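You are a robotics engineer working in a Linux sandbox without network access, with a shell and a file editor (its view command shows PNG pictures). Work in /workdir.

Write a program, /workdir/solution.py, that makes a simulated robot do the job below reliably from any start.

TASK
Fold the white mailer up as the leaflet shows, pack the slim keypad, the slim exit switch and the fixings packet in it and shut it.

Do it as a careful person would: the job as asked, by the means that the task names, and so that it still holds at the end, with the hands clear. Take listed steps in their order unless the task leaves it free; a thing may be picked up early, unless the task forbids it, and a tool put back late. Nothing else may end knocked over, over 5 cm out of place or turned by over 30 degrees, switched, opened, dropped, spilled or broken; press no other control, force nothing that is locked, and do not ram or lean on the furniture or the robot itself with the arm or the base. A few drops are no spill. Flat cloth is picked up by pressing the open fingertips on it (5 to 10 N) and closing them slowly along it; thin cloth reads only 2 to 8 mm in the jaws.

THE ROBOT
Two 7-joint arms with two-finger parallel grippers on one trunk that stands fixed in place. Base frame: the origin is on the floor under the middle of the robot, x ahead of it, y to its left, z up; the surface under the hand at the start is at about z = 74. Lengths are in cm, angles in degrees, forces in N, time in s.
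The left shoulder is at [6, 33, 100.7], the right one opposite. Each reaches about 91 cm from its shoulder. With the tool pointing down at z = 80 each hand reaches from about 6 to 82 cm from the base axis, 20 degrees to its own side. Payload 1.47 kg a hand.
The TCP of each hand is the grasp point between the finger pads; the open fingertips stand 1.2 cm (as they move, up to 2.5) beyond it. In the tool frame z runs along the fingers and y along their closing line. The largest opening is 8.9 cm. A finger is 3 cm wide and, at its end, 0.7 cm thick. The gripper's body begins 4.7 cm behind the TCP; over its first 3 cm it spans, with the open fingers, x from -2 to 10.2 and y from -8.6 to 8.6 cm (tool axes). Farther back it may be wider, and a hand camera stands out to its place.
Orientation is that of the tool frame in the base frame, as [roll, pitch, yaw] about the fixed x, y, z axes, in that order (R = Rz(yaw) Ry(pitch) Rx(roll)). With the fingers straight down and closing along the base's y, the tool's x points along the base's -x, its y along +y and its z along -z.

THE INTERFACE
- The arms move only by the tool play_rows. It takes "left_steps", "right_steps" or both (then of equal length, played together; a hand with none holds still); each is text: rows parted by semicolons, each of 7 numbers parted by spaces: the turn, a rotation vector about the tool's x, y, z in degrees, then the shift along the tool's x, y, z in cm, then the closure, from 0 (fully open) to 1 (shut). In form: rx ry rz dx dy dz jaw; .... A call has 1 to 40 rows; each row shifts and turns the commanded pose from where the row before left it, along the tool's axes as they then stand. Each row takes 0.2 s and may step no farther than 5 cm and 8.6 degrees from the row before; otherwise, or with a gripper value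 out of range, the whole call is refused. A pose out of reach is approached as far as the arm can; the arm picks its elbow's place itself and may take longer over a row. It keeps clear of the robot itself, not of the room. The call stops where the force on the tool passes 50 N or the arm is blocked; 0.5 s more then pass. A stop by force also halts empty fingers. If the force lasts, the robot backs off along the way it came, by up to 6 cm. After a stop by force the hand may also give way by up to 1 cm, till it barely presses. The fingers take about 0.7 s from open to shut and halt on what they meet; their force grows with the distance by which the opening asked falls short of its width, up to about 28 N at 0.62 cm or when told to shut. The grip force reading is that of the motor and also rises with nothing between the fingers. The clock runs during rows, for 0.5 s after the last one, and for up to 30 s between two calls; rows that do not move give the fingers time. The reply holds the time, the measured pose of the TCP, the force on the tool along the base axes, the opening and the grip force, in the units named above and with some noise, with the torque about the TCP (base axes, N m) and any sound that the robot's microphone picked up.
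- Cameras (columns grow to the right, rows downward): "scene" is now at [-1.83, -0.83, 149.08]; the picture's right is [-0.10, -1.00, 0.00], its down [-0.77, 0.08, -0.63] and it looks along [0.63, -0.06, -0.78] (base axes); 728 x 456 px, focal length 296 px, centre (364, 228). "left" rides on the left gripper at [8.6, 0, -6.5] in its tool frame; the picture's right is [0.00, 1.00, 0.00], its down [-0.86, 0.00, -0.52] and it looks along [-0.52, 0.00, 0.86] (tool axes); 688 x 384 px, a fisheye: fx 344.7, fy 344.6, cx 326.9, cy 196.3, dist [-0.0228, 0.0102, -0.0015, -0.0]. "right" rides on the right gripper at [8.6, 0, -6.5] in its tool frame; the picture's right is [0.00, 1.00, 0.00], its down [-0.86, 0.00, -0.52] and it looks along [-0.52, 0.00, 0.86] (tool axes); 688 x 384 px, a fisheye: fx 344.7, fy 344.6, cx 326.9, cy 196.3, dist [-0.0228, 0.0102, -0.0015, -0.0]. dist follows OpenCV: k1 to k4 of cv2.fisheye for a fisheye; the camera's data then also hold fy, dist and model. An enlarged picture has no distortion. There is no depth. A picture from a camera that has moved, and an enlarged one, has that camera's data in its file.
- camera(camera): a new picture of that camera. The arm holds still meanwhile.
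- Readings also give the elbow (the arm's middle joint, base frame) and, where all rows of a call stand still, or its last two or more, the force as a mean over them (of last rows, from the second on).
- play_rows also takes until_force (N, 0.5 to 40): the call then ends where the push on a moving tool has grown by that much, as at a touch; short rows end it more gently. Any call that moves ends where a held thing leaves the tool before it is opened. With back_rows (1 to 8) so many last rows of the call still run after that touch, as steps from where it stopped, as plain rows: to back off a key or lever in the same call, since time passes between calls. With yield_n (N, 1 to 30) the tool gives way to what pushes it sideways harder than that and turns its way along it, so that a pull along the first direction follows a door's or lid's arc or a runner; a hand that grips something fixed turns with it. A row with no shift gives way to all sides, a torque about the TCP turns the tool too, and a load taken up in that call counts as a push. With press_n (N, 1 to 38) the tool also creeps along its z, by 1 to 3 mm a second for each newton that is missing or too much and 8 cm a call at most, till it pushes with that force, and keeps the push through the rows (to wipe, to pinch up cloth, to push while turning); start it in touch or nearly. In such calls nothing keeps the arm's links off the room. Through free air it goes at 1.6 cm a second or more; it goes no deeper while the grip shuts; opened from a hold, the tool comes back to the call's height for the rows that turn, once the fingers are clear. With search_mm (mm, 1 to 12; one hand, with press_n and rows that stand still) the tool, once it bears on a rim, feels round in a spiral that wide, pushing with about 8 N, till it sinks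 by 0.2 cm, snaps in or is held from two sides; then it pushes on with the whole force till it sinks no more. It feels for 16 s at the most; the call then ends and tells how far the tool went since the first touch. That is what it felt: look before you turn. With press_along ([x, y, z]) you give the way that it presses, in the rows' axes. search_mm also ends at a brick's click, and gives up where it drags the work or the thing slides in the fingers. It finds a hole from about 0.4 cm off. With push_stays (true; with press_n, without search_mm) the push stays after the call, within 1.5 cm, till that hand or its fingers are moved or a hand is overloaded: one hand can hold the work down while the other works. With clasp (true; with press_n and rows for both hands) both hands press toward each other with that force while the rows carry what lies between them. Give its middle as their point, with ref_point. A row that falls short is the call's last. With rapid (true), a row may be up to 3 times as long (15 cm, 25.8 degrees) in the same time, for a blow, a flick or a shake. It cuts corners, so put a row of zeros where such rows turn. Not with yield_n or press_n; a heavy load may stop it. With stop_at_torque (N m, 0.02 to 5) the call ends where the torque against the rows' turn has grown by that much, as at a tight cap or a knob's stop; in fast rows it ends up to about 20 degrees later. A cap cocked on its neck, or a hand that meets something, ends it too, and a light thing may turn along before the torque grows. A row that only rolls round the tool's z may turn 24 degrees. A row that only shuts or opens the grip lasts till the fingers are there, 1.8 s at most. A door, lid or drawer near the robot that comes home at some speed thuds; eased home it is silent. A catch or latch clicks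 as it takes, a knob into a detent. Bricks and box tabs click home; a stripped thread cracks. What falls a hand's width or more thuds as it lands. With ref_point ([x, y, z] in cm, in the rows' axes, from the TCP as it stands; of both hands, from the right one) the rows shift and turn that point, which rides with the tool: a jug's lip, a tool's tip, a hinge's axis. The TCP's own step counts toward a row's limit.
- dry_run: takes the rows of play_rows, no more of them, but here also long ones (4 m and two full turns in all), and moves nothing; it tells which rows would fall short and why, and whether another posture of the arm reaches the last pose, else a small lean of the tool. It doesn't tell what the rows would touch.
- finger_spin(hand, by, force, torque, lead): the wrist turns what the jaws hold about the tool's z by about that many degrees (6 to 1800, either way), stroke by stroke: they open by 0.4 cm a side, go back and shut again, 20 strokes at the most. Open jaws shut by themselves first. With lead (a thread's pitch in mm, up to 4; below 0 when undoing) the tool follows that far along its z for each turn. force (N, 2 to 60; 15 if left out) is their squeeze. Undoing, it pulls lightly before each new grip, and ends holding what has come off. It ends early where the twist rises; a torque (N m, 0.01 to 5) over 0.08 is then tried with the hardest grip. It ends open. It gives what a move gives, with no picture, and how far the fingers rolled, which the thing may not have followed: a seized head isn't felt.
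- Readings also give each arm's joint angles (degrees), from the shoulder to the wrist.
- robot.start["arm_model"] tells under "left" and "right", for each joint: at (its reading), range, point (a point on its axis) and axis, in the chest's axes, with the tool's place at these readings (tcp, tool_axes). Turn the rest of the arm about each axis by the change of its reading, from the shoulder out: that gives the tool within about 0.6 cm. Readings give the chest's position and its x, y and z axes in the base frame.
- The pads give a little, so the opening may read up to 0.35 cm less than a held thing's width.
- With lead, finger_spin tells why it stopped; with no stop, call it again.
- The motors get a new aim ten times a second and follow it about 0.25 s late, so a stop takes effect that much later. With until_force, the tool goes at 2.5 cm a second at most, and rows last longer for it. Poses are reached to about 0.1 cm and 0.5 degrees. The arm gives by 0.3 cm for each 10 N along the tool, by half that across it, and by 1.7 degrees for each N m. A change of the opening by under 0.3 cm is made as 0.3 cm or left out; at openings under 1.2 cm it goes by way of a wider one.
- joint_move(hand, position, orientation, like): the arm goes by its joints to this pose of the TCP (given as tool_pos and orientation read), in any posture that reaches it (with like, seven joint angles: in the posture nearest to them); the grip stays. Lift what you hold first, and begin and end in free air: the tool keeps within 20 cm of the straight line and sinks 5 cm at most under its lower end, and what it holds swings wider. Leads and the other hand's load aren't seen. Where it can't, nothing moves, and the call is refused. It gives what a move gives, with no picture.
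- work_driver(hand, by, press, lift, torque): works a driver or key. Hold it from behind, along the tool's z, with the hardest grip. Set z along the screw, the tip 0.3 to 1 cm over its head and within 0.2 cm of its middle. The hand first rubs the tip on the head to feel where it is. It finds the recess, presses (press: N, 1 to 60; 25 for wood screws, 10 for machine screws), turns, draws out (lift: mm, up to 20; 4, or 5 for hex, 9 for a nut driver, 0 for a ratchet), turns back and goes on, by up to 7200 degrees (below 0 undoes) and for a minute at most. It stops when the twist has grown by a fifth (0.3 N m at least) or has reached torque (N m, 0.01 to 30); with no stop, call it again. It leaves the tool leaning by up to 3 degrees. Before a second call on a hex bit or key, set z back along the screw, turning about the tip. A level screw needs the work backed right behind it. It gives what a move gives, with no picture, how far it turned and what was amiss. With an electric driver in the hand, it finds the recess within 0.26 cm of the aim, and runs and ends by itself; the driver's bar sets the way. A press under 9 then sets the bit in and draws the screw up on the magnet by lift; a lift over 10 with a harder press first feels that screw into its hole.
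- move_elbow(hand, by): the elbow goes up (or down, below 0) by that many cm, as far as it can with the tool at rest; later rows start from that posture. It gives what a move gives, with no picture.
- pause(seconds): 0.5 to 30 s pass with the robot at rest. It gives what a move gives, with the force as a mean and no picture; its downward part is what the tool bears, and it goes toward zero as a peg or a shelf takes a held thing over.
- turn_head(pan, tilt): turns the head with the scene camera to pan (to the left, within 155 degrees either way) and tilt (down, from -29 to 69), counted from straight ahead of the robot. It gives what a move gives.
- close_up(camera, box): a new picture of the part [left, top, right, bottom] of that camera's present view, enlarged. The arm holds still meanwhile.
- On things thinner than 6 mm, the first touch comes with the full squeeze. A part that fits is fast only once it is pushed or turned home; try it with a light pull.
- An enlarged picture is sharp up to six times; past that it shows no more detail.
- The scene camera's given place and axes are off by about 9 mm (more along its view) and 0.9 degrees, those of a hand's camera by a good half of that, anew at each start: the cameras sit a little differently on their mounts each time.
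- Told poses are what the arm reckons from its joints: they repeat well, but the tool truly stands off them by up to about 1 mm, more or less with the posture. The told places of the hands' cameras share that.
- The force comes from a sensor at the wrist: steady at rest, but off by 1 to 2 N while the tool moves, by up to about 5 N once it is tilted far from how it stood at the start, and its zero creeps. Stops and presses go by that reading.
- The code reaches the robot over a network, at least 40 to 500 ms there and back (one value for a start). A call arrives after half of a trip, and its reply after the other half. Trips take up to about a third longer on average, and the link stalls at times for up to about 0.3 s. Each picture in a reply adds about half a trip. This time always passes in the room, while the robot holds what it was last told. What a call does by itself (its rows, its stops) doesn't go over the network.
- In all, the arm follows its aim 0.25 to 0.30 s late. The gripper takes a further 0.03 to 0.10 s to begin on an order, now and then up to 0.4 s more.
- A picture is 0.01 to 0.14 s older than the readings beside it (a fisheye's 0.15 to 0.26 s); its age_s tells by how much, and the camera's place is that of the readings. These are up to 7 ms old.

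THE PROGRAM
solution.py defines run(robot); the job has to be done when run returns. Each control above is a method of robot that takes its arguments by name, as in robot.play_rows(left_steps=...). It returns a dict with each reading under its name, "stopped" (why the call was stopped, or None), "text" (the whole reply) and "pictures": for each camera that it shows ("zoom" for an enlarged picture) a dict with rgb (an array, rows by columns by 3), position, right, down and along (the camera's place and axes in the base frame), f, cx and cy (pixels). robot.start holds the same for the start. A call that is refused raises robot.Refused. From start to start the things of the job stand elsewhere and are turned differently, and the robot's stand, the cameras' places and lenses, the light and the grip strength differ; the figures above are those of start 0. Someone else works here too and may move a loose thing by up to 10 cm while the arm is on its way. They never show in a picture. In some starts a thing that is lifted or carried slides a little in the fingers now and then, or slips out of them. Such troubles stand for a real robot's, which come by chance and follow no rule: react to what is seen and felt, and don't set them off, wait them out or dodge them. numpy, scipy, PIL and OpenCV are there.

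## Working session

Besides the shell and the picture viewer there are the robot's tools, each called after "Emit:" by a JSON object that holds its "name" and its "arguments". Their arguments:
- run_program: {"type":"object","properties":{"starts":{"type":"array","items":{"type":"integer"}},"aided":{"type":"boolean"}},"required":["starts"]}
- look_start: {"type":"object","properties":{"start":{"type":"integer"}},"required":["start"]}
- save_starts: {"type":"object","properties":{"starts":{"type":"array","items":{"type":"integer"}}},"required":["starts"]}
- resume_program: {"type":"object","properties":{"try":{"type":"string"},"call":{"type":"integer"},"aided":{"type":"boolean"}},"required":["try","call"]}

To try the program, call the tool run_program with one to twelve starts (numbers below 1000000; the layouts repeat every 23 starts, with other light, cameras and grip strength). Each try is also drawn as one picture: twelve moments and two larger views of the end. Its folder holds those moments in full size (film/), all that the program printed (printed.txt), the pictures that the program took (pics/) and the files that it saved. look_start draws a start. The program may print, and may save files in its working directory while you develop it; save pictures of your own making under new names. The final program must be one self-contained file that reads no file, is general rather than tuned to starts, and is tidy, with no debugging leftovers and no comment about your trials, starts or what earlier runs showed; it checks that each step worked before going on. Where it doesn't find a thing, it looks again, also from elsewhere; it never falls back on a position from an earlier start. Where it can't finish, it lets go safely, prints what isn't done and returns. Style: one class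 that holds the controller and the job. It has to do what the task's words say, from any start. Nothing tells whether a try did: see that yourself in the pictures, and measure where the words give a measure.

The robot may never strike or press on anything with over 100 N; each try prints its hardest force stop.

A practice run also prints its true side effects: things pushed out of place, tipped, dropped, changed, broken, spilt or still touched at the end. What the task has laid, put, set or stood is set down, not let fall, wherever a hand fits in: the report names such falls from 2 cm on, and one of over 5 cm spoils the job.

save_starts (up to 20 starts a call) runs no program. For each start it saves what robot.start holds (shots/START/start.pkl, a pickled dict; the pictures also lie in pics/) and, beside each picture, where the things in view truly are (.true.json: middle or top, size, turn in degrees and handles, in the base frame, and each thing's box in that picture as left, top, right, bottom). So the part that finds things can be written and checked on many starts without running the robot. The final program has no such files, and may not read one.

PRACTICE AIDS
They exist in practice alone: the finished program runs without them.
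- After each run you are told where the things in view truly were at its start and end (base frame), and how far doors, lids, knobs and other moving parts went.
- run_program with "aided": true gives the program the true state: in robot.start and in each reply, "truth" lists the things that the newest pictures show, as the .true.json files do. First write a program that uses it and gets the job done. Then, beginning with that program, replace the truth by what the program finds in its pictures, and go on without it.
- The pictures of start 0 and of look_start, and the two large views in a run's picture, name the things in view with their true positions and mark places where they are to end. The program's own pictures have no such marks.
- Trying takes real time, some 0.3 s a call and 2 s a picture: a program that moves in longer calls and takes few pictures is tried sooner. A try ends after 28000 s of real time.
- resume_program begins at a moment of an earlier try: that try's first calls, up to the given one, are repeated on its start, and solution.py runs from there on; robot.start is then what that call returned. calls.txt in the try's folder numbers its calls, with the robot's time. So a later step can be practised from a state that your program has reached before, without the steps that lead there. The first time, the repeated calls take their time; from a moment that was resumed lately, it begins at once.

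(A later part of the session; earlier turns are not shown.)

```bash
    def fold_ear(self, hand, end):
        """Sweeps in the ear of the back wall (end +1) or of the front wall (end -1) on the hand's side."""
        out = U * SIDE[hand]

        def spot(angle, gap=0.0):
            radial, push = out * cosd(angle) - V * end * sind(angle), -out * sind(angle) - V * end * cosd(angle)
            if end > 0:
                outward = np.interp(angle, (0, 25, 60, 90, 140), (50, 48, 28, 16, 14))
                forward = np.interp(angle, (0, 25, 60, 150), (-3, 0, 14, 18))
            else:
                outward = np.interp(angle, (0, 60, 100, 150), (0, 14, 16, 14))
                forward = np.interp(angle, (0, 60, 130), (12, 5, -9))
            radius = np.interp(angle, (0, 60, 90, 135), (4.3 if end > 0 else 3.6, 3.6, 4.2, 5.3))
            z = unit(DOWN - out * np.tan(np.radians(outward)) + V * np.tan(np.radians(forward)))
            return self.pushing(out * 10 + vec(0, 6.3 * end, 1.6) + radial * radius, push, z, gap)
        self.measure()
        start = spot(0, 1.8)
        if end > 0:
            self.move(hand, self.at(out * 20 + (0, -3, 10), lean(-out, 30), -V), self.moved(start, out * 5 + (0, -3, 3)),
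                      self.moved(start, out * 5 + 2 * Z), start)
        else:
            self.transfer({hand: start}, 8)
        self.move(hand, *[spot(angle) for angle in (*range(0, 121, 15), 133, 145)], step=0.7, turn=4)
        self.wait(8)
        self.shift(hand, -2.8 * end * V, step=0.5)
        self.shift(hand, out + 8 * Z)

    def pushing(self, point, direction, z, gap=0.0):
        """A waypoint with the side of the shut fingertips against a point of a panel."""
        frame = axes(z, -V)
        return self.at(point - direction * (1.5 * abs(frame[:, 0] @ direction) + 0.55 * abs(frame[:, 1] @ direction) + 0.1 + gap), z, -V)

    def raise_side(self, hand):
        """Lifts the edge of a side, slips a finger under it and stands it up."""
        out = U * SIDE[hand]

        def scoop(u, height):
            return self.at(out * u + Z * height, lean(-out, 50), -V, OPEN, out)
        self.measure()
        self.lift_edge(hand, out[:2] * 16.77, out, 6.3, -V, 8, 8, 3)
        self.move(hand, self.at(out * 24.3 + Z * 3, lean(-out, 5), -V, OPEN, out), scoop(24.3, 2), scoop(24, 0.72), step=1.5)
        self.move(hand, scoop(20.5, 0.72), step=0.6)
        self.move(hand, *[scoop(10.4 + (10.1 - a / 100) * cosd(a), 0.3 + (10.1 - a / 100) * sind(a)) for a in (10, 20, 30, 45, 60, 75, 92)], step=0.8)
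        self.wait(5)
        self.move(hand, scoop(18, 7), scoop(25, 6), step=1.5)

    def clamp_ears(self, hand):
        """Pinches both ears of a side and draws them down, which squares the front and back walls and holds the box."""
        def spot(width):
            return self.at((10 * SIDE[hand], 0, 1.6), DOWN, -V, width)
        self.shift(hand, 2 * Z, step=1.5)
        self.move(hand, spot(4), spot(2), *[spot(0)] * 4)
        self.touch(hand, force=8)
        self.press(hand, 25, rows=10, push_stays=True)

    def roll_side(self, hand):
        """Rolls a standing side over the ears, squeezes it flat and presses its tabs into the base."""
        out = U * SIDE[hand]

        def lead(u, height, tilt=45, width=2.8):
            return self.at(out * u + Z * height, lean(-out, tilt), -V, width, -out)

        def roll(angle):
            radius, tilt = np.interp(angle, (0, 100, 122), (1.55, 2.55, 4.7)), np.interp(angle, (70, 122), (45, 0))
            return lead(10.32 - radius * sind(angle), 6.3 + radius * cosd(angle), tilt, max(2.8, (0.3 + radius * sind(angle)) / cosd(tilt)))

        def pinch(width):
            return self.at(out * 10.48 + Z * 0.7, DOWN, -V, width, out)

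        def astride(height, width):
            return self.at(out * 10 + Z * height, DOWN, -V, width)
        self.move(hand, lead(24, 6.5), lead(17, 6.5), step=2)
        self.move(hand, lead(13, 7.4), lead(11.2, 7.7), step=1)
        self.move(hand, *[roll(angle) for angle in (10, 25, 45, 60, 75, 90, 100, 110, 122)], step=0.3, turn=4)
        self.move(hand, pinch(4.2), step=0.4)
        self.move(hand, *[pinch(width) for width in np.linspace(4.2, 1.3, 11)], pinch(1.3), pinch(1.3))
        self.move(hand, *[astride(0.6, 0.85)] * 6, *[astride(0.6, 0.3)] * 6)
        self.move(hand, *[astride(0.6, 1.1)] * 6, *[astride(0.6, 1.5)] * 6, *[astride(1, 4)] * 3, astride(9, 4), astride(9, 0), astride(7.2, 0))
        self.touch(hand, force=4)
        self.press(hand, 12, rows=6)
        self.press(hand, 25, rows=6)
        self.shift(hand, 2 * Z)

    def hold_wall(self, hand):
        """Grips a finished side wall and presses the box down by it."""
        def spot(height, width):
            return self.at((10 * SIDE[hand], 0, height), DOWN, -V, width)
        self.move(hand, spot(8.5, 4), spot(3, 4), spot(0.9, 4), step=2)
        self.move(hand, spot(0.9, 2), *[spot(0.9, 0.3)] * 3)
        self.touch(hand)
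        self.press(hand, 28, push_stays=True)

    def let_go(self, hand):
        self.move(hand, *[self.here(hand, 0.5 * Z, 4)] * 3, self.at((10 * SIDE[hand], 0, 9), DOWN, -V, 4))

    def hold_rim(self, hand):
        """Presses the box down by the top of a side wall, leaning out of the lid's way."""
        out = U * SIDE[hand]
        self.move(hand, *[self.at(out * u + (0, -1.8, height), lean(-out, 26), out, 6) for u, height in ((24, 14), (12, 8.3), (11.1, 6.8))], step=3)
        self.touch(hand)
        self.press(hand, 25, push_stays=True)
        self.measure()

    def fold_wing(self, hand):
        out = U * SIDE[hand]
        z = lean(-out, 55)

        def spot(angle, gap=0.0):
            radial, push = out * cosd(angle) - V * sind(angle), -out * sind(angle) - V * cosd(angle)
            return self.pushing(out * 9.22 + (0, 6.25, 11.2) + radial * np.interp(angle, (0, 60, 90, 140), (4.2, 3.3, 3.9, 5.2)), push, z, gap)
        self.move(hand, self.at(out * 22 + (0, 0, 14), lean(-out, 30), -V), self.at(out * 19 + (0, 9.5, 12), z, -V), spot(0, 1.6))
        self.move(hand, *[spot(angle) for angle in range(0, 151, 15)], step=0.7)
        self.wait(6)
        self.move(hand, *[spot(angle) for angle in range(135, 59, -15)], self.at(out * 18 + 14 * Z, lean(-out, 30), -V), step=1.2)

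    def fold_flap(self):
        """Pinches the tuck flap and folds it well over while the lid leans back."""
        def grip(lid, flap, width=0.0, radius=3.3):
            return self.at(vec(-2.5, 6.15, 6.2) + 12 * ray(lid) + radius * ray(lid + flap), -ray(lid + flap), U, width)
        self.move('right', self.at((18, 2, 26), DOWN, U, 6), grip(0, 0, 6, 7.5), grip(0, 0, 6))
        self.move('right', *[grip(0, 0, width) for width in (5, 4, 3, 2, 1, 0, 0, 0)])
        self.move('right', *[grip(*a) for a in ((-10, 10), (-20, 25), (-30, 45), (-40, 65), (-50, 85), (-55, 105), (-60, 120), (-60, 140))], step=1.5, turn=5)
        self.wait(15)
        self.move('right', grip(-50, 120), grip(-40, 100), grip(-30, 84), step=1.5, turn=5)
        self.move('right', *[grip(-30, 84, 3)] * 3, grip(-30, 84, 3, 9))

    def shut_lid(self):
        """The rear finger brings the lid down while the front finger steers the flap in behind the front wall."""
        def spot(lid, back, width=OPEN):
            return self.at(vec(2.8, 6.15, 6.2) + (12 - back) * ray(lid) + 0.1 * ray(lid - 90) + V * back * max(0, -sind(lid)), DOWN, U, width, V)

        def steer(lid, back, flap):
            return spot(lid, back, back * sind(lid) + max(0.45, 0.1 + back * cosd(lid) * np.tan(np.radians(180 - lid - flap))))
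        self.move('right', self.at((2.8, 2, 25), lean(V, 30), U, OPEN), self.moved(spot(-32, 2), 2 * V + 7.5 * Z), self.moved(spot(-32, 2), 2 * V))
        self.move('right', *[spot(*a) for a in ((-32, 2), (-15, 2), (0, 2), (15, 2.4), (30, 3.2), (45, 4.7), (55, 6))], step=1.0)
        self.move('right', *[steer(*a) for a in ((55, 6, 90), (55, 6, 100), (55, 6, 106), (60, 6.5, 107), (64, 7, 107), (68, 7, 107), (74, 7, 107))], step=0.3)
        self.move('right', spot(79, 6, 7.2), spot(84, 4, 7.2), spot(88, 1.6, 7.2), step=0.5)
        self.press('right', 7, rows=8)
        self.shift('right', 4 * Z, step=0.5)

    # ------------------------------------------------------------ the job

    def prepare(self):
        self.settle_posture('left', 'right')
        for _ in range(14):
            if self.clear_table() or self.slide_blank():
                continue
            if self.calibrated:
                return
            self.calibrate()
        raise Setback('the mailer does not come to its place')

    def fold_walls(self):
        self.settle_posture('left', 'right')
        self.raise_back()
        self.raise_front()

    def fold_ears(self):
        self.fold_ear('left', 1)
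        self.fold_ear('left', -1)
        self.hold('left', (-9.5, 0), DOWN, -V, 5, height=8)
        self.move('right', self.here('right', 2 * Z), self.at((10, 0, 10), DOWN, -V, 7), self.at((20, -3, 10), DOWN, -V))
        self.fold_ear('right', 1)
        self.fold_ear('right', -1)

    def fold_sides(self):
        self.raise_side('right')
        self.edges = np.r_[SIDE_EDGES[SIDE_EDGES[:, 0, 0] < 0], FOOT_EDGES]
        self.clamp_ears('left')
        self.measure()
        self.roll_side('right')
        self.hold_wall('right')
        self.let_go('left')
        self.raise_side('left')
        self.edges = np.r_[RIM_EDGES[RIM_EDGES[:, 0, 0] > 0], FOOT_EDGES]
        self.measure()
        self.roll_side('left')
        self.let_go('right')
        self.edges = np.r_[RIM_EDGES, FOOT_EDGES]

    def pack_all(self):
        self.aside('left', 'right')
        self.measure()
        self.pack('keypad', -3.3)
        self.spread(self.pack('exit switch', 3.3))
        self.pack('fixings packet', 0)

    def close(self):
        self.aside('left', 'right')
        self.measure()
        self.hold_rim('right')
        self.fold_wing('left')
        self.hold_rim('left')
        self.move('right', self.here('right', 2 * Z), self.at((24, -1.8, 14), lean(-U, 26), U, 6))
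        self.fold_wing('right')
        self.fold_flap()
        self.measure()
        self.shut_lid()
        self.aside('left', 'right')

    def run(self):
        for stage in (self.prepare, self.fold_walls, self.fold_ears, self.fold_sides, self.pack_all, self.close):
            stage()


def run(robot):
    MailerJob(robot).run()
E
cat > dev.py <<'E'
"""Development wrapper: logs every call against the truth."""
import sys,pickle,traceback,os,time,hashlib
import numpy as np
import prog
from prog import *
np.set_printoptions(suppress=True,precision=2,linewidth=200)
LOC={'white mailer':(0,0),'left inner wall':(-20.08,0),'right inner wall':(20.08,0),'left outer wall':(-13.37,0),'right outer wall':(13.37,0),'left wall top':(-16.77,0),'right wall top':(16.77,0)}
def short(n): return ''.join(w[0] for w in n.split()).upper()
class Spy:
    def __init__(s,robot,dev): s.r=robot; s.dev=dev; s.start=robot.start; s.Refused=robot.Refused; s.n=0
    def __getattr__(s,name):
        f=getattr(s.r,name)
        def call(**k):
            s.n+=1
            r=f(**k); s.dev.saw(name,k,r); return r
        return call
class Dev(MailerJob):
    def __init__(s,robot,state=None):
        s.T={}; s.logf=open('log.txt','w'); s.last=''; s.pics=[]; s.base=0
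        s.note(robot.start)
        super().__init__(Spy(robot,s) if 'pictures' in robot.start and 'scene' in robot.start['pictures'] else s.fake(robot))
        if state: s.restore(*state)
    def fake(s,robot):
        spy=Spy(robot,s); spy.start=dict(robot.start,pictures=robot.camera(camera='scene')['pictures']); return spy
    KEEP=('width','fixes','pose','edges','calibrated','carrier','clicks','bench')
    def restore(s,run,call):
        S=pickle.load(open('/workdir/runs/%s/states.pkl'%run,'rb')); s.__dict__.update(S[call]); s.base=call
        for h in SIDE:
            if abs(s.width[h]-s.opening(h))>0.7: s.width[h]=min(s.opening(h),OPEN)
    def note(s,r):
        s.fresh={t['name'].replace('white mailer ',''):t for t in r.get('truth') or []}; s.T.update(s.fresh)
    def true_pose(s):
        T=s.fresh
        if 'white mailer' not in T: return None
        m=T['white mailer']; c=vec(*m['centre'][:2]); est=[]
        for a,b in (('left outer wall','right outer wall'),('left wall top','right wall top'),('left inner wall','right inner wall')):
            if a in T and b in T:
                d=vec(*T[b]['centre'][:2])-T[a]['centre'][:2]; est.append((np.degrees(np.arctan2(d[1],d[0])),np.linalg.norm(d)**2))
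        y=m['yaw']+(np.average([wrap(e[0]-m['yaw']) for e in est],weights=[e[1] for e in est]) if est else 0)
        return vec(*c,y)
    def log(s,*a): print(*a,file=s.logf,flush=True)
    def where(s):
        fr=[f for f in traceback.extract_stack() if f.filename.endswith('prog.py') and f.name not in ('run','move','move_both','shift','take','<dictcomp>','attempt','<lambda>')]
        return '/'.join(f.name for f in fr[-2:])+':%d'%(fr[-1].lineno if fr else 0)
    def saw(s,name,k,r):
        s.note(r)
        if not hasattr(s,'now'): return
        n=s.base+s.robot.n
        if 'left_tool_pos' not in r:
            if name in('close_up','camera'): s.pics.append((n,s.where(),list(r['pictures'].values())[0],s.true_pose(),s.pose.copy(),dict(s.fixes),s.edges))
            return
        s.now=r
        hands=[h for h in SIDE if h+'_steps' in k or k.get('hand')==h] or list(SIDE)
        f=lambda v,d=1:' '.join('%.*f'%(d,x) for x in v)
        tp=s.true_pose(); keep=s.pose
        if tp is not None: s.pose=tp
        line=' '.join('%s[%s] F[%s] w%.2f g%.0f'%(h[0].upper(),f(s.tip(h)),f(s.force(h)),s.opening(h),r[h+'_grasp_force']) for h in hands); s.pose=keep
        ang=' '.join('%s=%.0f'%(short(m),x['now']) for m,x in sorted(s.fresh.items()) if 'now' in x and abs(x['now'])>2 and abs(x['now']-90)>2.5)
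        extra=[l[:150] for l in r['text'].split('\n') if l.startswith('heard') or 'out of reach' in l]
        if r['stopped'] and 'as much as was asked' not in r['stopped']: extra.append('STOP '+r['stopped'][:90])
        q=' q'+' '.join(f(r[h+'_joint angles'],0) for h in hands)
        s.log(n,'t%.0f'%r['time_s'],s.where(),line,'M',f(tp) if tp is not None else '',ang,*extra,'|',q)
        s.pending=n
    def snapshot(s):
        if not hasattr(s,'states'): s.states={}
        s.states[s.base+s.robot.n]={k:(v.copy() if hasattr(v,'copy') else v) for k,v in s.__dict__.items() if k in s.KEEP}
    def move_both(s,*a,**k):
        try: return super().move_both(*a,**k)
        finally: s.snapshot()
    def wait(s,t): super().wait(t); s.snapshot()
    def report(s,tag,ok=True):
        tp=s.true_pose()
        if tp is not None:
            e=(s.pose-tp)[:2]@turn_z(tp[2])[:2,:2]
            s.log('   SEE',s.where(),tag,'' if ok else 'FAILED','err u %.2f v %.2f yaw %.1f'%(*e,wrap(s.pose[2]-tp[2])))
    def measure(s):
        ok=super().measure(); s.report('measure',ok); return ok
    def survey_blank(s,p):
        r=super().survey_blank(p); s.report('survey bench %s'%s.bench); return r
    def calibrate(s):
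        super().calibrate(); s.report('calibrated %s'%s.fixes)
    def finish(s):
        pickle.dump(getattr(s,'states',{}),open('states.pkl','wb')); pickle.dump(s.pics,open('pics.pkl','wb'))
def drive(robot,body,state=None):
    d=Dev(robot,state)
    try: body(d)
    except Exception as e:
        print('FAILED',repr(e)[:200],' < '.join('%s:%d'%(f.name,f.lineno) for f in traceback.extract_tb(e.__traceback__)[::-1][:6]))
    finally: d.finish()
E
cat > solution.py <<'E'
import sys; sys.path.insert(0,'/workdir')
from dev import *
def run(robot): drive(robot,lambda d:d.run())
E
python3 -c "import dev"; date
```

```text
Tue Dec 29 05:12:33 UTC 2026
```

Emit:
{"name": "run_program", "arguments": {"starts": [23], "aided": true}}

```text
start 23: the program ran to its end; ended at 32 s after 14 calls; force stops 0; side effects: mb exit is still touched; picture: runs/039_start23/film.png
truly, at the start (base frame, cm): white mailer middle [54.0, -1.3, 74.1], turned -93.0 degrees; slim keypad middle [58.5, 37.0, 74.8], turned 156.0 degrees; white mailer inside top [54.4, -1.4, 74.3], turned -93.0 degrees; slim exit switch middle [47.3, -33.1, 74.8], turned -26.0 degrees; fixings packet middle [67.3, -23.6, 74.8], turned -59.0 degrees; white mailer left front ear middle [45.7, 11.9, 74.1], turned to -0.0 degrees (shut 90.0, open 0.0); white mailer left outer wall middle [54.8, 12.0, 74.1], turned to 0.0 degrees (shut 90.0, open 0.0); white mailer left wall top middle [55.0, 15.4, 74.1], turned to 0.0 degrees (shut 90.0, open 0.0); white mailer left inner wall middle [55.2, 18.7, 74.1], turned to 0.0 degrees (shut 90.0, open 0.0); white mailer front wall middle [44.8, -0.8, 74.1], turned to 0.0 degrees (shut 90.0, open 0.0); white mailer left back ear middle [63.8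, 10.8, 74.1], turned to 0.0 degrees (shut 90.0, open 0.0); white mailer right front ear middle [44.2, -13.5, 74.1], turned to -0.0 degrees (shut 90.0, open 0.0); white mailer right inner wall middle [52.8, -21.4, 74.1], turned to 0.0 degrees (shut 90.0, open 0.0); white mailer right wall top middle [53.0, -18.1, 74.1], turned to 0.0 degrees (shut 90.0, open 0.0); white mailer back wall middle [63.2, -1.9, 74.1], turned to -0.0 degrees (shut 90.0, open 0.0); white mailer right outer wall middle [53.2, -14.7, 74.1], turned to 0.0 degrees (shut 90.0, open 0.0)
truly, at the end (base frame, cm): white mailer middle [54.0, -1.3, 74.1], turned -93.0 degrees; slim keypad middle [58.5, 37.0, 74.8], turned 156.0 degrees; white mailer inside top [54.4, -1.4, 74.3], turned -93.0 degrees; slim exit switch middle [47.1, -33.1, 74.8], turned -24.0 degrees; fixings packet middle [67.3, -23.6, 74.8], turned -59.0 degrees; white mailer right inner wall middle [52.8, -21.4, 74.1], turned to 0.0 degrees (shut 90.0, open 0.0); white mailer right wall top middle [53.0, -18.1, 74.1], turned to 0.0 degrees (shut 90.0, open 0.0); white mailer right outer wall middle [53.2, -14.7, 74.1], turned to 0.0 degrees (shut 90.0, open 0.0); white mailer right front ear middle [44.2, -13.5, 74.1], turned to -0.0 degrees (shut 90.0, open 0.0); white mailer right back ear middle [62.3, -14.6, 74.1], turned to 0.0 degrees (shut 90.0, open 0.0); white mailer right lid wing middle [71.6, -13.9, 74.1], turned to 0.0 degrees (shut 90.0, open 0.0); white mailer front wall middle [44.8, -0.8, 74.1], turned to 0.0 degrees (shut 90.0, open 0.0); white mailer back wall middle [63.2, -1.9, 74.1], turned to -0.0 degrees (shut 90.0, open 0.0); white mailer lid middle [72.2, -2.4, 74.1], turned to -0.0 degrees (shut 90.0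, open 0.0); white mailer left front ear middle [45.7, 11.9, 74.1], turned to -0.0 degrees (shut 90.0, open 0.0)
truly, parts that move: white mailer left front ear turns from 90 (shut) to 0 (open) degrees: -0 at the start, -0 to -0 on the way, -0 at the end; white mailer left outer wall turns from 90 (shut) to 0 (open) degrees: 0 at the start, 0 to 0 on the way, 0 at the end; white mailer left wall top turns from 90 (shut) to 0 (open) degrees: 0 at the start, 0 to 0 on the way, 0 at the end; white mailer left inner wall turns from 90 (shut) to 0 (open) degrees: 0 at the start, 0 to 0 on the way, 0 at the end; white mailer front wall turns from 90 (shut) to 0 (open) degrees: 0 at the start, 0 to 0 on the way, 0 at the end; white mailer left back ear turns from 90 (shut) to 0 (open) degrees: 0 at the start, 0 to 0 on the way, 0 at the end; white mailer right front ear turns from 90 (shut) to 0 (open) degrees: -0 at the start, -0 to -0 on the way, -0 at the end; white mailer right inner wall turns from 90 (shut) to 0 (open) degrees: 0 at the start, 0 to 0 on the way, 0 at the end
FAILED Setback('the exit switch is not in the fingers') pick:518 < clear_table:555 < prepare:824 < run:881 < <lambda>:3 < drive:86
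```

```bash
cd /workdir; cat runs/039_start23/log.txt | tail -40; wc -l prog.py dev.py
```

```text
1 t3 settle_posture/transfer:395 L[-34.6 -12.1 26.0] F[-0.0 0.2 -0.2] w8.88 g0 M 54.0 -1.3 -93.4  |  q30 -22 -28 128 -10 71 -172
2 t7 prepare/settle_posture:404 L[-32.8 -10.0 25.8] F[-0.1 -0.1 0.2] w8.88 g0 M 54.0 -1.3 -93.4  |  q-90 53 117 122 -45 90 -140
3 t9 settle_posture/transfer:395 R[33.3 -8.0 26.0] F[-0.4 -0.0 0.4] w8.88 g0 M 54.0 -1.3 -93.4  |  q73 -42 -57 126 -35 82 -150
4 t14 prepare/settle_posture:404 R[31.2 -6.2 25.8] F[-0.5 0.2 -0.1] w8.88 g0 M 54.0 -1.3 -93.4  |  q-90 53 117 121 -45 90 -140
5 t16 aside/transfer:395 L[-52.2 -22.7 25.0] F[0.2 -0.1 0.2] w8.88 g0 R[51.6 -17.4 25.1] F[-0.3 0.3 0.2] w8.88 g0 M 54.0 -1.3 -93.0  |  q-123 75 127 131 -54 106 -162 -123 75 127 131 -54 106 -161
   SEE prepare/clear_table:540 survey bench [ 44.25  -7.   -90.  ]  err u 0.28 v 1.56 yaw -0.5
7 t20 aside/transfer:395 L[-52.2 -22.8 25.1] F[0.0 -0.3 0.1] w8.88 g0 R[51.7 -17.3 25.0] F[0.3 0.2 0.2] w8.88 g0 M 54.0 -1.3 -93.0  |  q-123 75 127 131 -54 106 -162 -123 75 126 131 -54 106 -162
9 t25 pick/transfer:395 R[32.3 -3.4 9.0] F[0.0 -0.1 0.0] w7.32 g0 M 54.0 -1.3 -93.0  |  q-73 26 80 129 -40 58 -34
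10 t26 hand_picture/wait:300 L[-52.2 -22.8 25.1] F[0.3 -0.2 0.0] w8.88 g0 R[32.3 -3.4 9.0] F[0.1 0.2 0.1] w7.32 g0 M 54.0 -1.3 -93.0  |  q-123 75 127 131 -54 106 -162 -73 26 80 129 -40 58 -34
12 t28 clear_table/pick:513 R[32.2 -5.2 3.6] F[-0.2 0.1 0.5] w7.32 g0 M 54.0 -1.3 -93.0  |  q-66 29 70 134 -47 50 -29
13 t30 clear_table/pick:514 R[32.2 -5.2 1.1] F[-0.3 0.2 0.0] w7.32 g0 M 54.0 -1.3 -93.0  |  q-62 32 64 134 -51 48 -26
14 t32 clear_table/pick:516 R[32.3 -5.3 0.5] F[0.0 -0.5 0.5] w4.20 g6 M 54.0 -1.3 -93.0  |  q-62 31 64 134 -51 48 -26
  885 prog.py
   89 dev.py
  974 total
```

```bash
cd /workdir; sed -n 1,420p prog.py
```

```text
"""Folds a roll-end mailer from its flat blank, packs three things in it and shuts it.

The mailer's frame has its origin in the middle of the base panel, on the table: u runs to the right,
v towards the lid and z up. `side` is +1 for the right half and -1 for the left. Lengths are in cm,
angles in degrees, forces in N.
"""
import re

import cv2
import numpy as np
from scipy.ndimage import gaussian_filter1d, map_coordinates
from scipy.optimize import least_squares
from scipy.spatial.transform import Rotation as Rot

SIDE = {'left': -1, 'right': 1}
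OTHER = {'left': 'right', 'right': 'left'}
U, V, Z = np.eye(3)
DOWN = -Z
OPEN = 8.88
TABLE = 74.0
ITEMS = {'keypad': (4.4, 9.6), 'exit switch': (4.2, 8.6), 'fixings packet': (4.6, 7.0)}
HALF_OUTLINE = [(0, -12.2), (10, -12.2), (13.6, -11.95), (15.7, -10.6), (15.7, -6.3), (16.4, -6.3), (16.6, -5.9),
                (23, -5.55), (23, 5.55), (16.6, 5.9), (16.4, 6.3), (15.7, 6.3), (15.7, 10.55), (13.6, 11.9), (9.3, 12.2),
                (11, 13.1), (14.4, 17.5), (14.4, 21.8), (9.2, 23.5), (8.7, 24.3), (8.7, 28), (7, 29.7)]
OUTLINE = np.array(HALF_OUTLINE + [(-u, v) for u, v in HALF_OUTLINE[:0:-1]])
PIVOT = np.array([0.0, 6.0])
BENCH_Y = -7.0


class Setback(Exception):
    """A step has not worked."""


# ---------------------------------------------------------------- geometry

def vec(*numbers):
    return np.array(numbers, float)


def unit(v):
    return np.asarray(v, float) / np.linalg.norm(v)


def sind(angle):
    return np.sin(np.radians(angle))


def cosd(angle):
    return np.cos(np.radians(angle))


def wrap(angle):
    return (angle + 180) % 360 - 180


def turn_z(angle):
    return Rot.from_euler('z', angle, degrees=True).as_matrix()


def placed(points, pose):
    """Points of the mailer's frame in the base frame, for a pose (x, y, yaw) of the mailer."""
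    return np.asarray(points, float) @ turn_z(pose[2]).T + (pose[0], pose[1], TABLE)


def axes(z, x):
    z = unit(z)
    x = unit(x - z * np.dot(x, z))
    return np.c_[x, np.cross(z, x), z]


def lean(direction, angle):
    """A tool axis that points down, with the fingertips leading in a direction."""
    return DOWN * cosd(angle) + direction * sind(angle)


def ray(angle):
    """The direction of a panel that has tipped from upright towards the front of the box."""
    return Z * cosd(angle) - V * sind(angle)


def tip_length(width):
    """How far the fingertips stand beyond the TCP."""
    return np.sqrt(5.5 ** 2 - (width / 2 - 0.9) ** 2) - 3.004


def split(hand, frame):
    """An orientation as a lean and a heading, the heading within the wrist's range."""
    axis = np.cross(DOWN, frame[:, 2])
    tilt = axis / max(np.linalg.norm(axis), 1e-9) * np.arccos(np.clip(-frame[2, 2], -1, 1))
    x = Rot.from_rotvec(-tilt).apply(frame[:, 0])
    middle = 45 * SIDE[hand]
    return np.r_[tilt, np.radians(middle + wrap(np.degrees(np.arctan2(x[1], x[0])) - middle))]


def join(parts):
    return Rot.from_rotvec(parts[:3]).as_matrix() @ axes(DOWN, vec(np.cos(parts[3]), np.sin(parts[3]), 0))


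def over_table(place, height, heading, width, pitch=0, roll=0):
    """A waypoint (TCP, orientation, opening) with the fingertips' middle over a place on the table."""
    frame = axes(DOWN, vec(cosd(heading), sind(heading), 0)) @ Rot.from_euler('yx', (-pitch, roll), degrees=True).as_matrix()
    return vec(place[0], place[1], TABLE + height) - frame[:, 2] * tip_length(width), frame, width


def stretch(hand, waypoint):
    """How much of its length the arm needs for a waypoint, as a fraction."""
    point, frame, _ = waypoint
    arm = point - 26.5 * frame[:, 2] - (6, -33 * SIDE[hand], 100.7)
    along = arm @ frame[:, 2]
    return np.hypot(along, np.linalg.norm(arm - along * frame[:, 2]) - 7.6) / 62.5


# ---------------------------------------------------------------- pictures

def edge_points(*edges):
    """Rows of (point, outward direction, run) along edges of the mailer's right half, and their mirror images."""
    rows = []
    for start, end, out in edges:
        run = vec(*end) - start
        rows += [(p, unit(out), unit(run)) for p in np.linspace(start, end, 2 + int(np.linalg.norm(run) / 0.4))]
    return np.r_[rows, np.array(rows) * (-1, 1, 1)]


def flat(start, end):
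    return (*start, 0.2), (*end, 0.2), (end[1] - start[1], start[0] - end[0], 0)


SIDE_EDGES = edge_points(flat((17.2, -5.86), (22.5, -5.57)), flat((23, -1.6), (23, 1.6)), flat((22.5, 5.58), (17.2, 5.87)))
FRONT_EDGES = edge_points(flat((1.7, -12.2), (9.5, -12.2)), flat((15.72, -10.2), (15.72, -6.8)))
BACK_EDGES = edge_points(flat((15.72, 6.8), (15.72, 10.2)), flat((14.39, 18), (14.39, 21.3)), flat((13.9, 21.92), (10, 23.26)),
                         flat((8.73, 24.8), (8.73, 27.6)), flat((6.2, 29.68), (0.3, 29.68)))
BLANK_EDGES = np.r_[SIDE_EDGES, FRONT_EDGES, BACK_EDGES]
FOOT_EDGES = edge_points(((0.2, -6.25, 0.05), (9.4, -6.25, 0.05), (0, -1, -1)))
RIM_EDGES = edge_points(((10.42, -5.5, 6.25), (10.42, 4.5, 6.25), U))


def project(picture, points, fix):
    """Pixels of points of the base frame; `fix` is the camera's mounting error (turn, shift)."""
    seen = (points - picture['position']) @ np.c_[picture['right'], picture['down'], picture['along']]
    x, y, z = np.moveaxis((seen - fix[3:]) @ Rot.from_rotvec(fix[:3], degrees=True).as_matrix(), -1, 0)
    if picture.get('model') == 'fisheye':
        radius = np.hypot(x, y) + 1e-9
        angle = np.arctan2(radius, z)
        scale = angle * np.polyval([*picture['dist'][::-1], 1], angle ** 2) / radius
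    else:
        scale = 1 / np.maximum(z, 1e-3)
    return np.stack([picture['cx'] + picture['f'] * scale * x, picture['cy'] + picture.get('fy', picture['f']) * scale * y], -1)


def tones(rgb):
    red, green, blue = np.moveaxis(np.log(rgb.astype(np.float32) + 4), -1, 0)
    return np.stack([red - green, green - blue, green], -1)


def plan_view(picture, fix, low, high, height, cell, last_row=None):
    """Colour classes, told apart by how they differ from the wood, on a level grid with rows along x."""
    grid = np.dstack(np.meshgrid(np.arange(low[0], high[0], cell), np.arange(low[1], high[1], cell), indexing='ij'))
    pixels = project(picture, np.dstack([grid, np.full(grid.shape[:2], TABLE + height)]), fix).astype(np.float32)
    rgb = cv2.GaussianBlur(picture['rgb'], (0, 0), 0.7)
    seen = (pixels >= 0).all(-1) & (pixels < (rgb.shape[1] - 1, last_row or rgb.shape[0] - 1)).all(-1)
    whole = tones(rgb[::4, ::4])
    warm = whole[(whole[..., 0] + whole[..., 1] > 0.48) & (whole[..., 2] > 3.8)]
    if not len(warm):
        raise Setback('the table is not in view')
    red, yellow, bright = np.moveaxis(tones(cv2.remap(rgb, pixels, None, cv2.INTER_LINEAR)) - np.median(warm, 0), -1, 0)
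    plain = red + yellow < -0.35
    wood = (abs(red) < 0.16) & ~plain
    classes = dict(wood=wood, lit_wood=wood & (bright > -0.3), green=red < -0.6, orange=red > 0.22,
                   dark=plain & (bright < -0.6), light=plain & (bright >= -0.6))
    return dict({name: (mask & seen).astype(np.float32) for name, mask in classes.items()}, grid=grid, cell=cell)


def filled(shape, polygons):
    """A mask of polygons whose corners are given as (row, column)."""
    mask = np.zeros(shape, np.uint8)
    for corners in polygons:
        cv2.fillPoly(mask, [np.round(corners[:, ::-1] * 16).astype(np.int32)], 1, shift=4)
    return mask


def match(view, inside, around, polygon, angles, allowed=1):
    """The best (score, place, angle) for a polygon that is filled with one map and ringed by another."""
    cell, best = view['cell'], (-np.inf, None, None)
    half = int((np.linalg.norm(polygon, axis=1).max() + 1.5) / cell)
    ring = cv2.getStructuringElement(cv2.MORPH_ELLIPSE, (2 * int(1.2 / cell) + 1,) * 2)
    for angle in angles:
        body = filled((2 * half + 1,) * 2, [polygon @ turn_z(angle)[:2, :2].T / cell + half])
        score = allowed * sum(cv2.filter2D(image, -1, mask / np.float32(mask.sum()), borderType=cv2.BORDER_CONSTANT)
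                              for image, mask in ((inside, body), (around, cv2.dilate(body, ring) - body)))
        cell_at = np.unravel_index(score.argmax(), score.shape)
        if score[cell_at] > best[0]:
            best = score[cell_at], view['grid'][cell_at], angle
    return best


def rectangle(length, width):
    return vec(length, width) / 2 * [(1, 1), (-1, 1), (-1, -1), (1, -1)]


def match_item(view, name, angles, allowed=1):
    """The place of a thing and the direction of its long side, or None."""
    inside, around = {'keypad': (1.25 * view['dark'], -1.5 * view['dark']),
                      'exit switch': (0.9 * view['light'] + 2 * view['green'], -view['light'] - view['orange']),
                      'fixings packet': (1.6 * view['orange'] + 0.6 * view['light'], -1.6 * view['orange'])}[name]
    score, place, angle = match(view, inside, around, rectangle(*ITEMS[name][::-1]), angles, allowed)
    return (place, angle) if score > 0.6 else None


def match_blank(view):
    score, place, yaw = match(view, view['light'] - view['wood'], view['wood'] - 0.5 * view['light'],
                              OUTLINE - PIVOT, range(-180, 180, 3))
    if score < 0.9:
        raise Setback('the flat mailer is not in view')
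    return vec(*place - turn_z(yaw)[:2, :2] @ PIVOT, yaw)


def find_edges(picture, fix, edges, pose, reach):
    """Where the white card ends near its expected edges: the edge points, their pixels and weights from pixels to cm."""
    steps = np.linspace(-reach - 0.4, reach + 0.4, 61)
    pixels = project(picture, placed(edges[:, None, 0] + steps[:, None] * edges[:, None, 1], pose), fix)
    blue = map_coordinates(picture['rgb'][..., 2].astype(float), [pixels[..., 1], pixels[..., 0]], order=1, cval=np.nan)
    pitch = np.median(np.linalg.norm(pixels[:, 31] - pixels[:, 30], axis=1))
    fall = -gaussian_filter1d(blue, max(1.0, 1 / pitch), order=1)
    span = int(np.ceil(0.35 / (steps[1] - steps[0])))
    rows = np.flatnonzero(np.isfinite(blue).all(1))
    k = fall[rows, span:-span].argmax(1) + span
    before, peak, after = (fall[rows, k + i] for i in (-1, 0, 1))
    offset = np.interp(k + 0.5 * (before - after) / np.minimum(before + after - 2 * peak, -1e-9), np.arange(61), steps)
    good = (blue[rows, k - span] > 1.45 * blue[rows, k + span] + 5) & (peak >= np.maximum(before, after))
    edges = edges[rows[good]]
    spots = edges[:, 0] + offset[good, None] * edges[:, 1]
    pixel, out, run = (project(picture, placed(spots + d, pose), fix) for d in (0, 0.1 * edges[:, 1], 0.1 * edges[:, 2]))
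    across = (run - pixel)[:, ::-1] * (1, -1)
    return edges, pixel, across * 0.1 / np.sum(across * (out - pixel), 1, keepdims=True)


def misses(picture, fix, found, pose):
    edges, pixel, weight = found
    return np.sum((project(picture, placed(edges[:, 0], pose), fix) - pixel) * weight, 1)


def adjust(views, pose, fixes, free=(), scatter=0.08):
    """The mailer's pose, and the errors of the cameras in `free`, that best suit views (camera, picture, found edges)."""
    def unpack(x):
        return x[:3], {**fixes, **dict(zip(free, x[3:].reshape(-1, 6)))}

    def residuals(x):
        trial, fix = unpack(x)
        miss = np.concatenate([misses(picture, fix[camera], found, trial) for camera, picture, found in views]) / scatter
        return np.r_[scatter * np.sign(miss) * np.sqrt(np.log1p(miss ** 2)), 0.12 * x[3:], 0.02 * (x[:3] - pose)]
    return unpack(least_squares(residuals, np.concatenate([pose, *[fixes[camera] for camera in free]]), max_nfev=40).x)


def align(camera, picture, edges, pose, fixes, free=(), reaches=(1.6, 0.7, 0.35)):
    """Draws the model's edges onto those of one picture; gives the pose, the camera errors and the edges that agree."""
    for reach in reaches:
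        found = find_edges(picture, fixes[camera], edges, pose, reach)
        pose, fixes = adjust([(camera, picture, found)], pose, fixes, free, reach / 5)
    good = abs(misses(picture, fixes[camera], found, pose)) < 0.15
    return pose, fixes, [part[good] for part in found]


class MailerJob:
    """The controller of the two arms, and the job."""

    def __init__(self, robot):
        self.robot = robot
        self.now = robot.start
        self.scene = robot.start['pictures']['scene']
        self.width = {hand: min(self.now[hand + '_width'], OPEN) for hand in SIDE}
        self.fixes = {camera: np.zeros(6) for camera in ('scene', 'left', 'right')}
        self.pose = vec(0, 0, 0)
        self.edges = BLANK_EDGES
        self.calibrated = False
        self.carrier = None
        self.clicks = 0

    # ------------------------------------------------------------ readings

    def take(self, reply):
        self.now = reply
        self.clicks += sum(line.count('click') for line in reply['text'].split('\n') if line.startswith('heard'))
        return reply

    def tool(self, hand):
        return vec(*self.now[hand + '_tool_pos']), Rot.from_euler('xyz', self.now[hand + '_orientation'], degrees=True).as_matrix()

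    def tip(self, hand):
        """The middle of the fingertips in the mailer's frame."""
        point, frame = self.tool(hand)
        return (point + frame[:, 2] * tip_length(self.opening(hand)) - placed((0, 0, 0), self.pose)) @ turn_z(self.pose[2])

    def force(self, hand):
        return vec(*self.now[hand + '_contact_force']) @ turn_z(self.pose[2])

    def opening(self, hand):
        return self.now[hand + '_width']

    def wait(self, seconds):
        self.take(self.robot.pause(seconds=seconds))

    # ------------------------------------------------------------ motion

    def at(self, point, z, x, width=0.0, pad=None):
        """A waypoint with the fingertips' middle, or the tip of the pad on the side `pad`, at a point of the mailer's frame."""
        frame = axes(z, x)
        offset = frame[:, 2] * tip_length(width)
        if pad is not None:
            offset = offset + frame[:, 1] * np.sign(frame[:, 1] @ pad) * width / 2
        return placed(point - offset, self.pose), turn_z(self.pose[2]) @ frame, width

    def moved(self, waypoint, by):
        return waypoint[0] + turn_z(self.pose[2]) @ by, *waypoint[1:]

    def here(self, hand, by=(0, 0, 0), width=None):
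        return self.moved((*self.tool(hand), self.width[hand] if width is None else width), by)

    def subdivide(self, paths, step, turn):
        """Equally many poses for each hand, none farther from the one before than a step and a turn."""
        last = {hand: self.here(hand) for hand in paths}
        poses = {hand: [] for hand in paths}
        for i in range(max(map(len, paths.values()))):
            goal = {hand: path[min(i, len(path) - 1)] for hand, path in paths.items()}
            ends = {hand: (split(hand, last[hand][1]), split(hand, goal[hand][1])) for hand in paths}
            size = max(max(np.linalg.norm(goal[hand][0] - last[hand][0]) / step,
                           np.degrees(np.linalg.norm((b - a)[:3]) + abs(b - a)[3]) / turn) for hand, (a, b) in ends.items())
            for t in np.linspace(0, 1, max(1, int(np.ceil(size - 1e-6))) + 1)[1:]:
                for hand, (a, b) in ends.items():
                    point, width = ((1 - t) * last[hand][k] + t * goal[hand][k] for k in (0, 2))
                    poses[hand].append((point, join(a + t * (b - a)), width))
            last = goal
        return poses

    def rows(self, hand, poses):
        point, frame = self.tool(hand)
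        rows = []
        for goal, turned, width in poses:
            row = *Rot.from_matrix(frame.T @ turned).as_rotvec(degrees=True), *(goal - point) @ frame, np.clip(1 - width / OPEN, 0, 1)
            rows.append(' '.join('%.4f' % number for number in row))
            point, frame = goal, turned
        return ';'.join(rows)

    def move_both(self, paths, step=4.0, turn=8.0, **options):
        """Plays paths of waypoints; True if a touch that was asked for ended them."""
        while all(paths.values()):
            poses = self.subdivide(paths, step, turn)
            reply = self.take(self.robot.play_rows(**{hand + '_steps': self.rows(hand, poses[hand][:40]) for hand in poses}, **options))
            stop = reply['stopped'] or ''
            row = re.search(r'row (\d+)', stop)
            done = min(int(row.group(1)) if row else 40, 40, *map(len, poses.values()))
            self.width.update({hand: poses[hand][max(done, 1) - 1][2] for hand in poses})
            if 'out of reach' in reply['text']:
                raise Setback('a pose is out of reach')
            if 'as much as was asked' in stop:
                return True
            if stop and 'held thing' not in stop:
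                raise Setback(stop)
            if self.carrier and self.now[self.carrier + '_grasp_force'] < 3:
                self.carrier = None
                raise Setback('the thing has slipped from the fingers')
            paths = {hand: path[done:] for hand, path in poses.items()}
        return False

    def move(self, hand, *path, **options):
        return self.move_both({hand: list(path)}, **options)

    def shift(self, hand, by, **options):
        return self.move(hand, self.here(hand, by), **options)

    def touch(self, hand, depth=2.0, force=3.0):
        if not self.shift(hand, DOWN * depth, step=0.25, until_force=force):
            raise Setback('the hand met nothing')

    def along(self, hand, direction):
        return [float(c) for c in turn_z(self.pose[2]) @ unit(direction) @ self.tool(hand)[1]]

    def press(self, hand, force, direction=DOWN, rows=3, **options):
        self.move(hand, *[self.here(hand)] * rows, press_n=force, press_along=self.along(hand, direction), **options)

    def ease_off(self, *hands):
        """Lifts hands that bear on something, so that the next rows start from where they truly are."""
        low = [hand for hand in hands if self.tip(hand)[2] < 1.5 or np.linalg.norm(self.force(hand)) > 8]
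        if low:
            self.move_both({hand: [self.here(hand, 2 * Z)] for hand in low}, step=1.5)

    def transfer(self, goals, height):
        """Up to a height over the table, across and down; the last of the way gently."""
        self.ease_off(*goals)
        level = TABLE + height + 2.4
        paths = {}
        for hand, (goal, frame, width) in goals.items():
            point, *rest = self.here(hand)
            paths[hand] = [(vec(*point[:2], max(level, point[2])), *rest)]
            paths[hand] += [(vec(*goal[:2], min(max(level, goal[2]), goal[2] + rise)), frame, width) for rise in (50, 3, 1.4, 0.5, 0)]
        self.move_both(paths)

    def aside(self, *hands, height=12):
        self.transfer({hand: over_table((34, -52 * SIDE[hand]), 25, 180, OPEN) for hand in hands}, height)

    def settle_posture(self, *hands):
        """Brings arms that stand aside into the posture from which the folding goes within all joints' ranges."""
        for hand in hands:
            self.transfer({hand: over_table((44, -34 * SIDE[hand]), 26, 180, OPEN)}, 26)
            self.take(self.robot.joint_move(hand=hand, position=[46, -32 * SIDE[hand], 101], orientation=[180, 0, 180],
                                            like=[-50, 30, 70, 120, -30, 70, -140]))

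    # ------------------------------------------------------------ looking

    def zoom(self, points):
        """An enlarged picture of the scene camera that holds the given points."""
        pixels = project(self.scene, np.asarray(points, float), self.fixes['scene'])
        size = self.scene['rgb'].shape[1::-1]
        box = np.clip([pixels.min(0), pixels.max(0)], 0, size).astype(int)
        return self.robot.close_up(camera='scene', box=box.ravel().tolist())['pictures']['zoom']

    def hand_picture(self, hand):
        self.wait(0.5)
        return self.robot.camera(camera=hand)['pictures'][hand]

    def table_view(self, picture, height):
```

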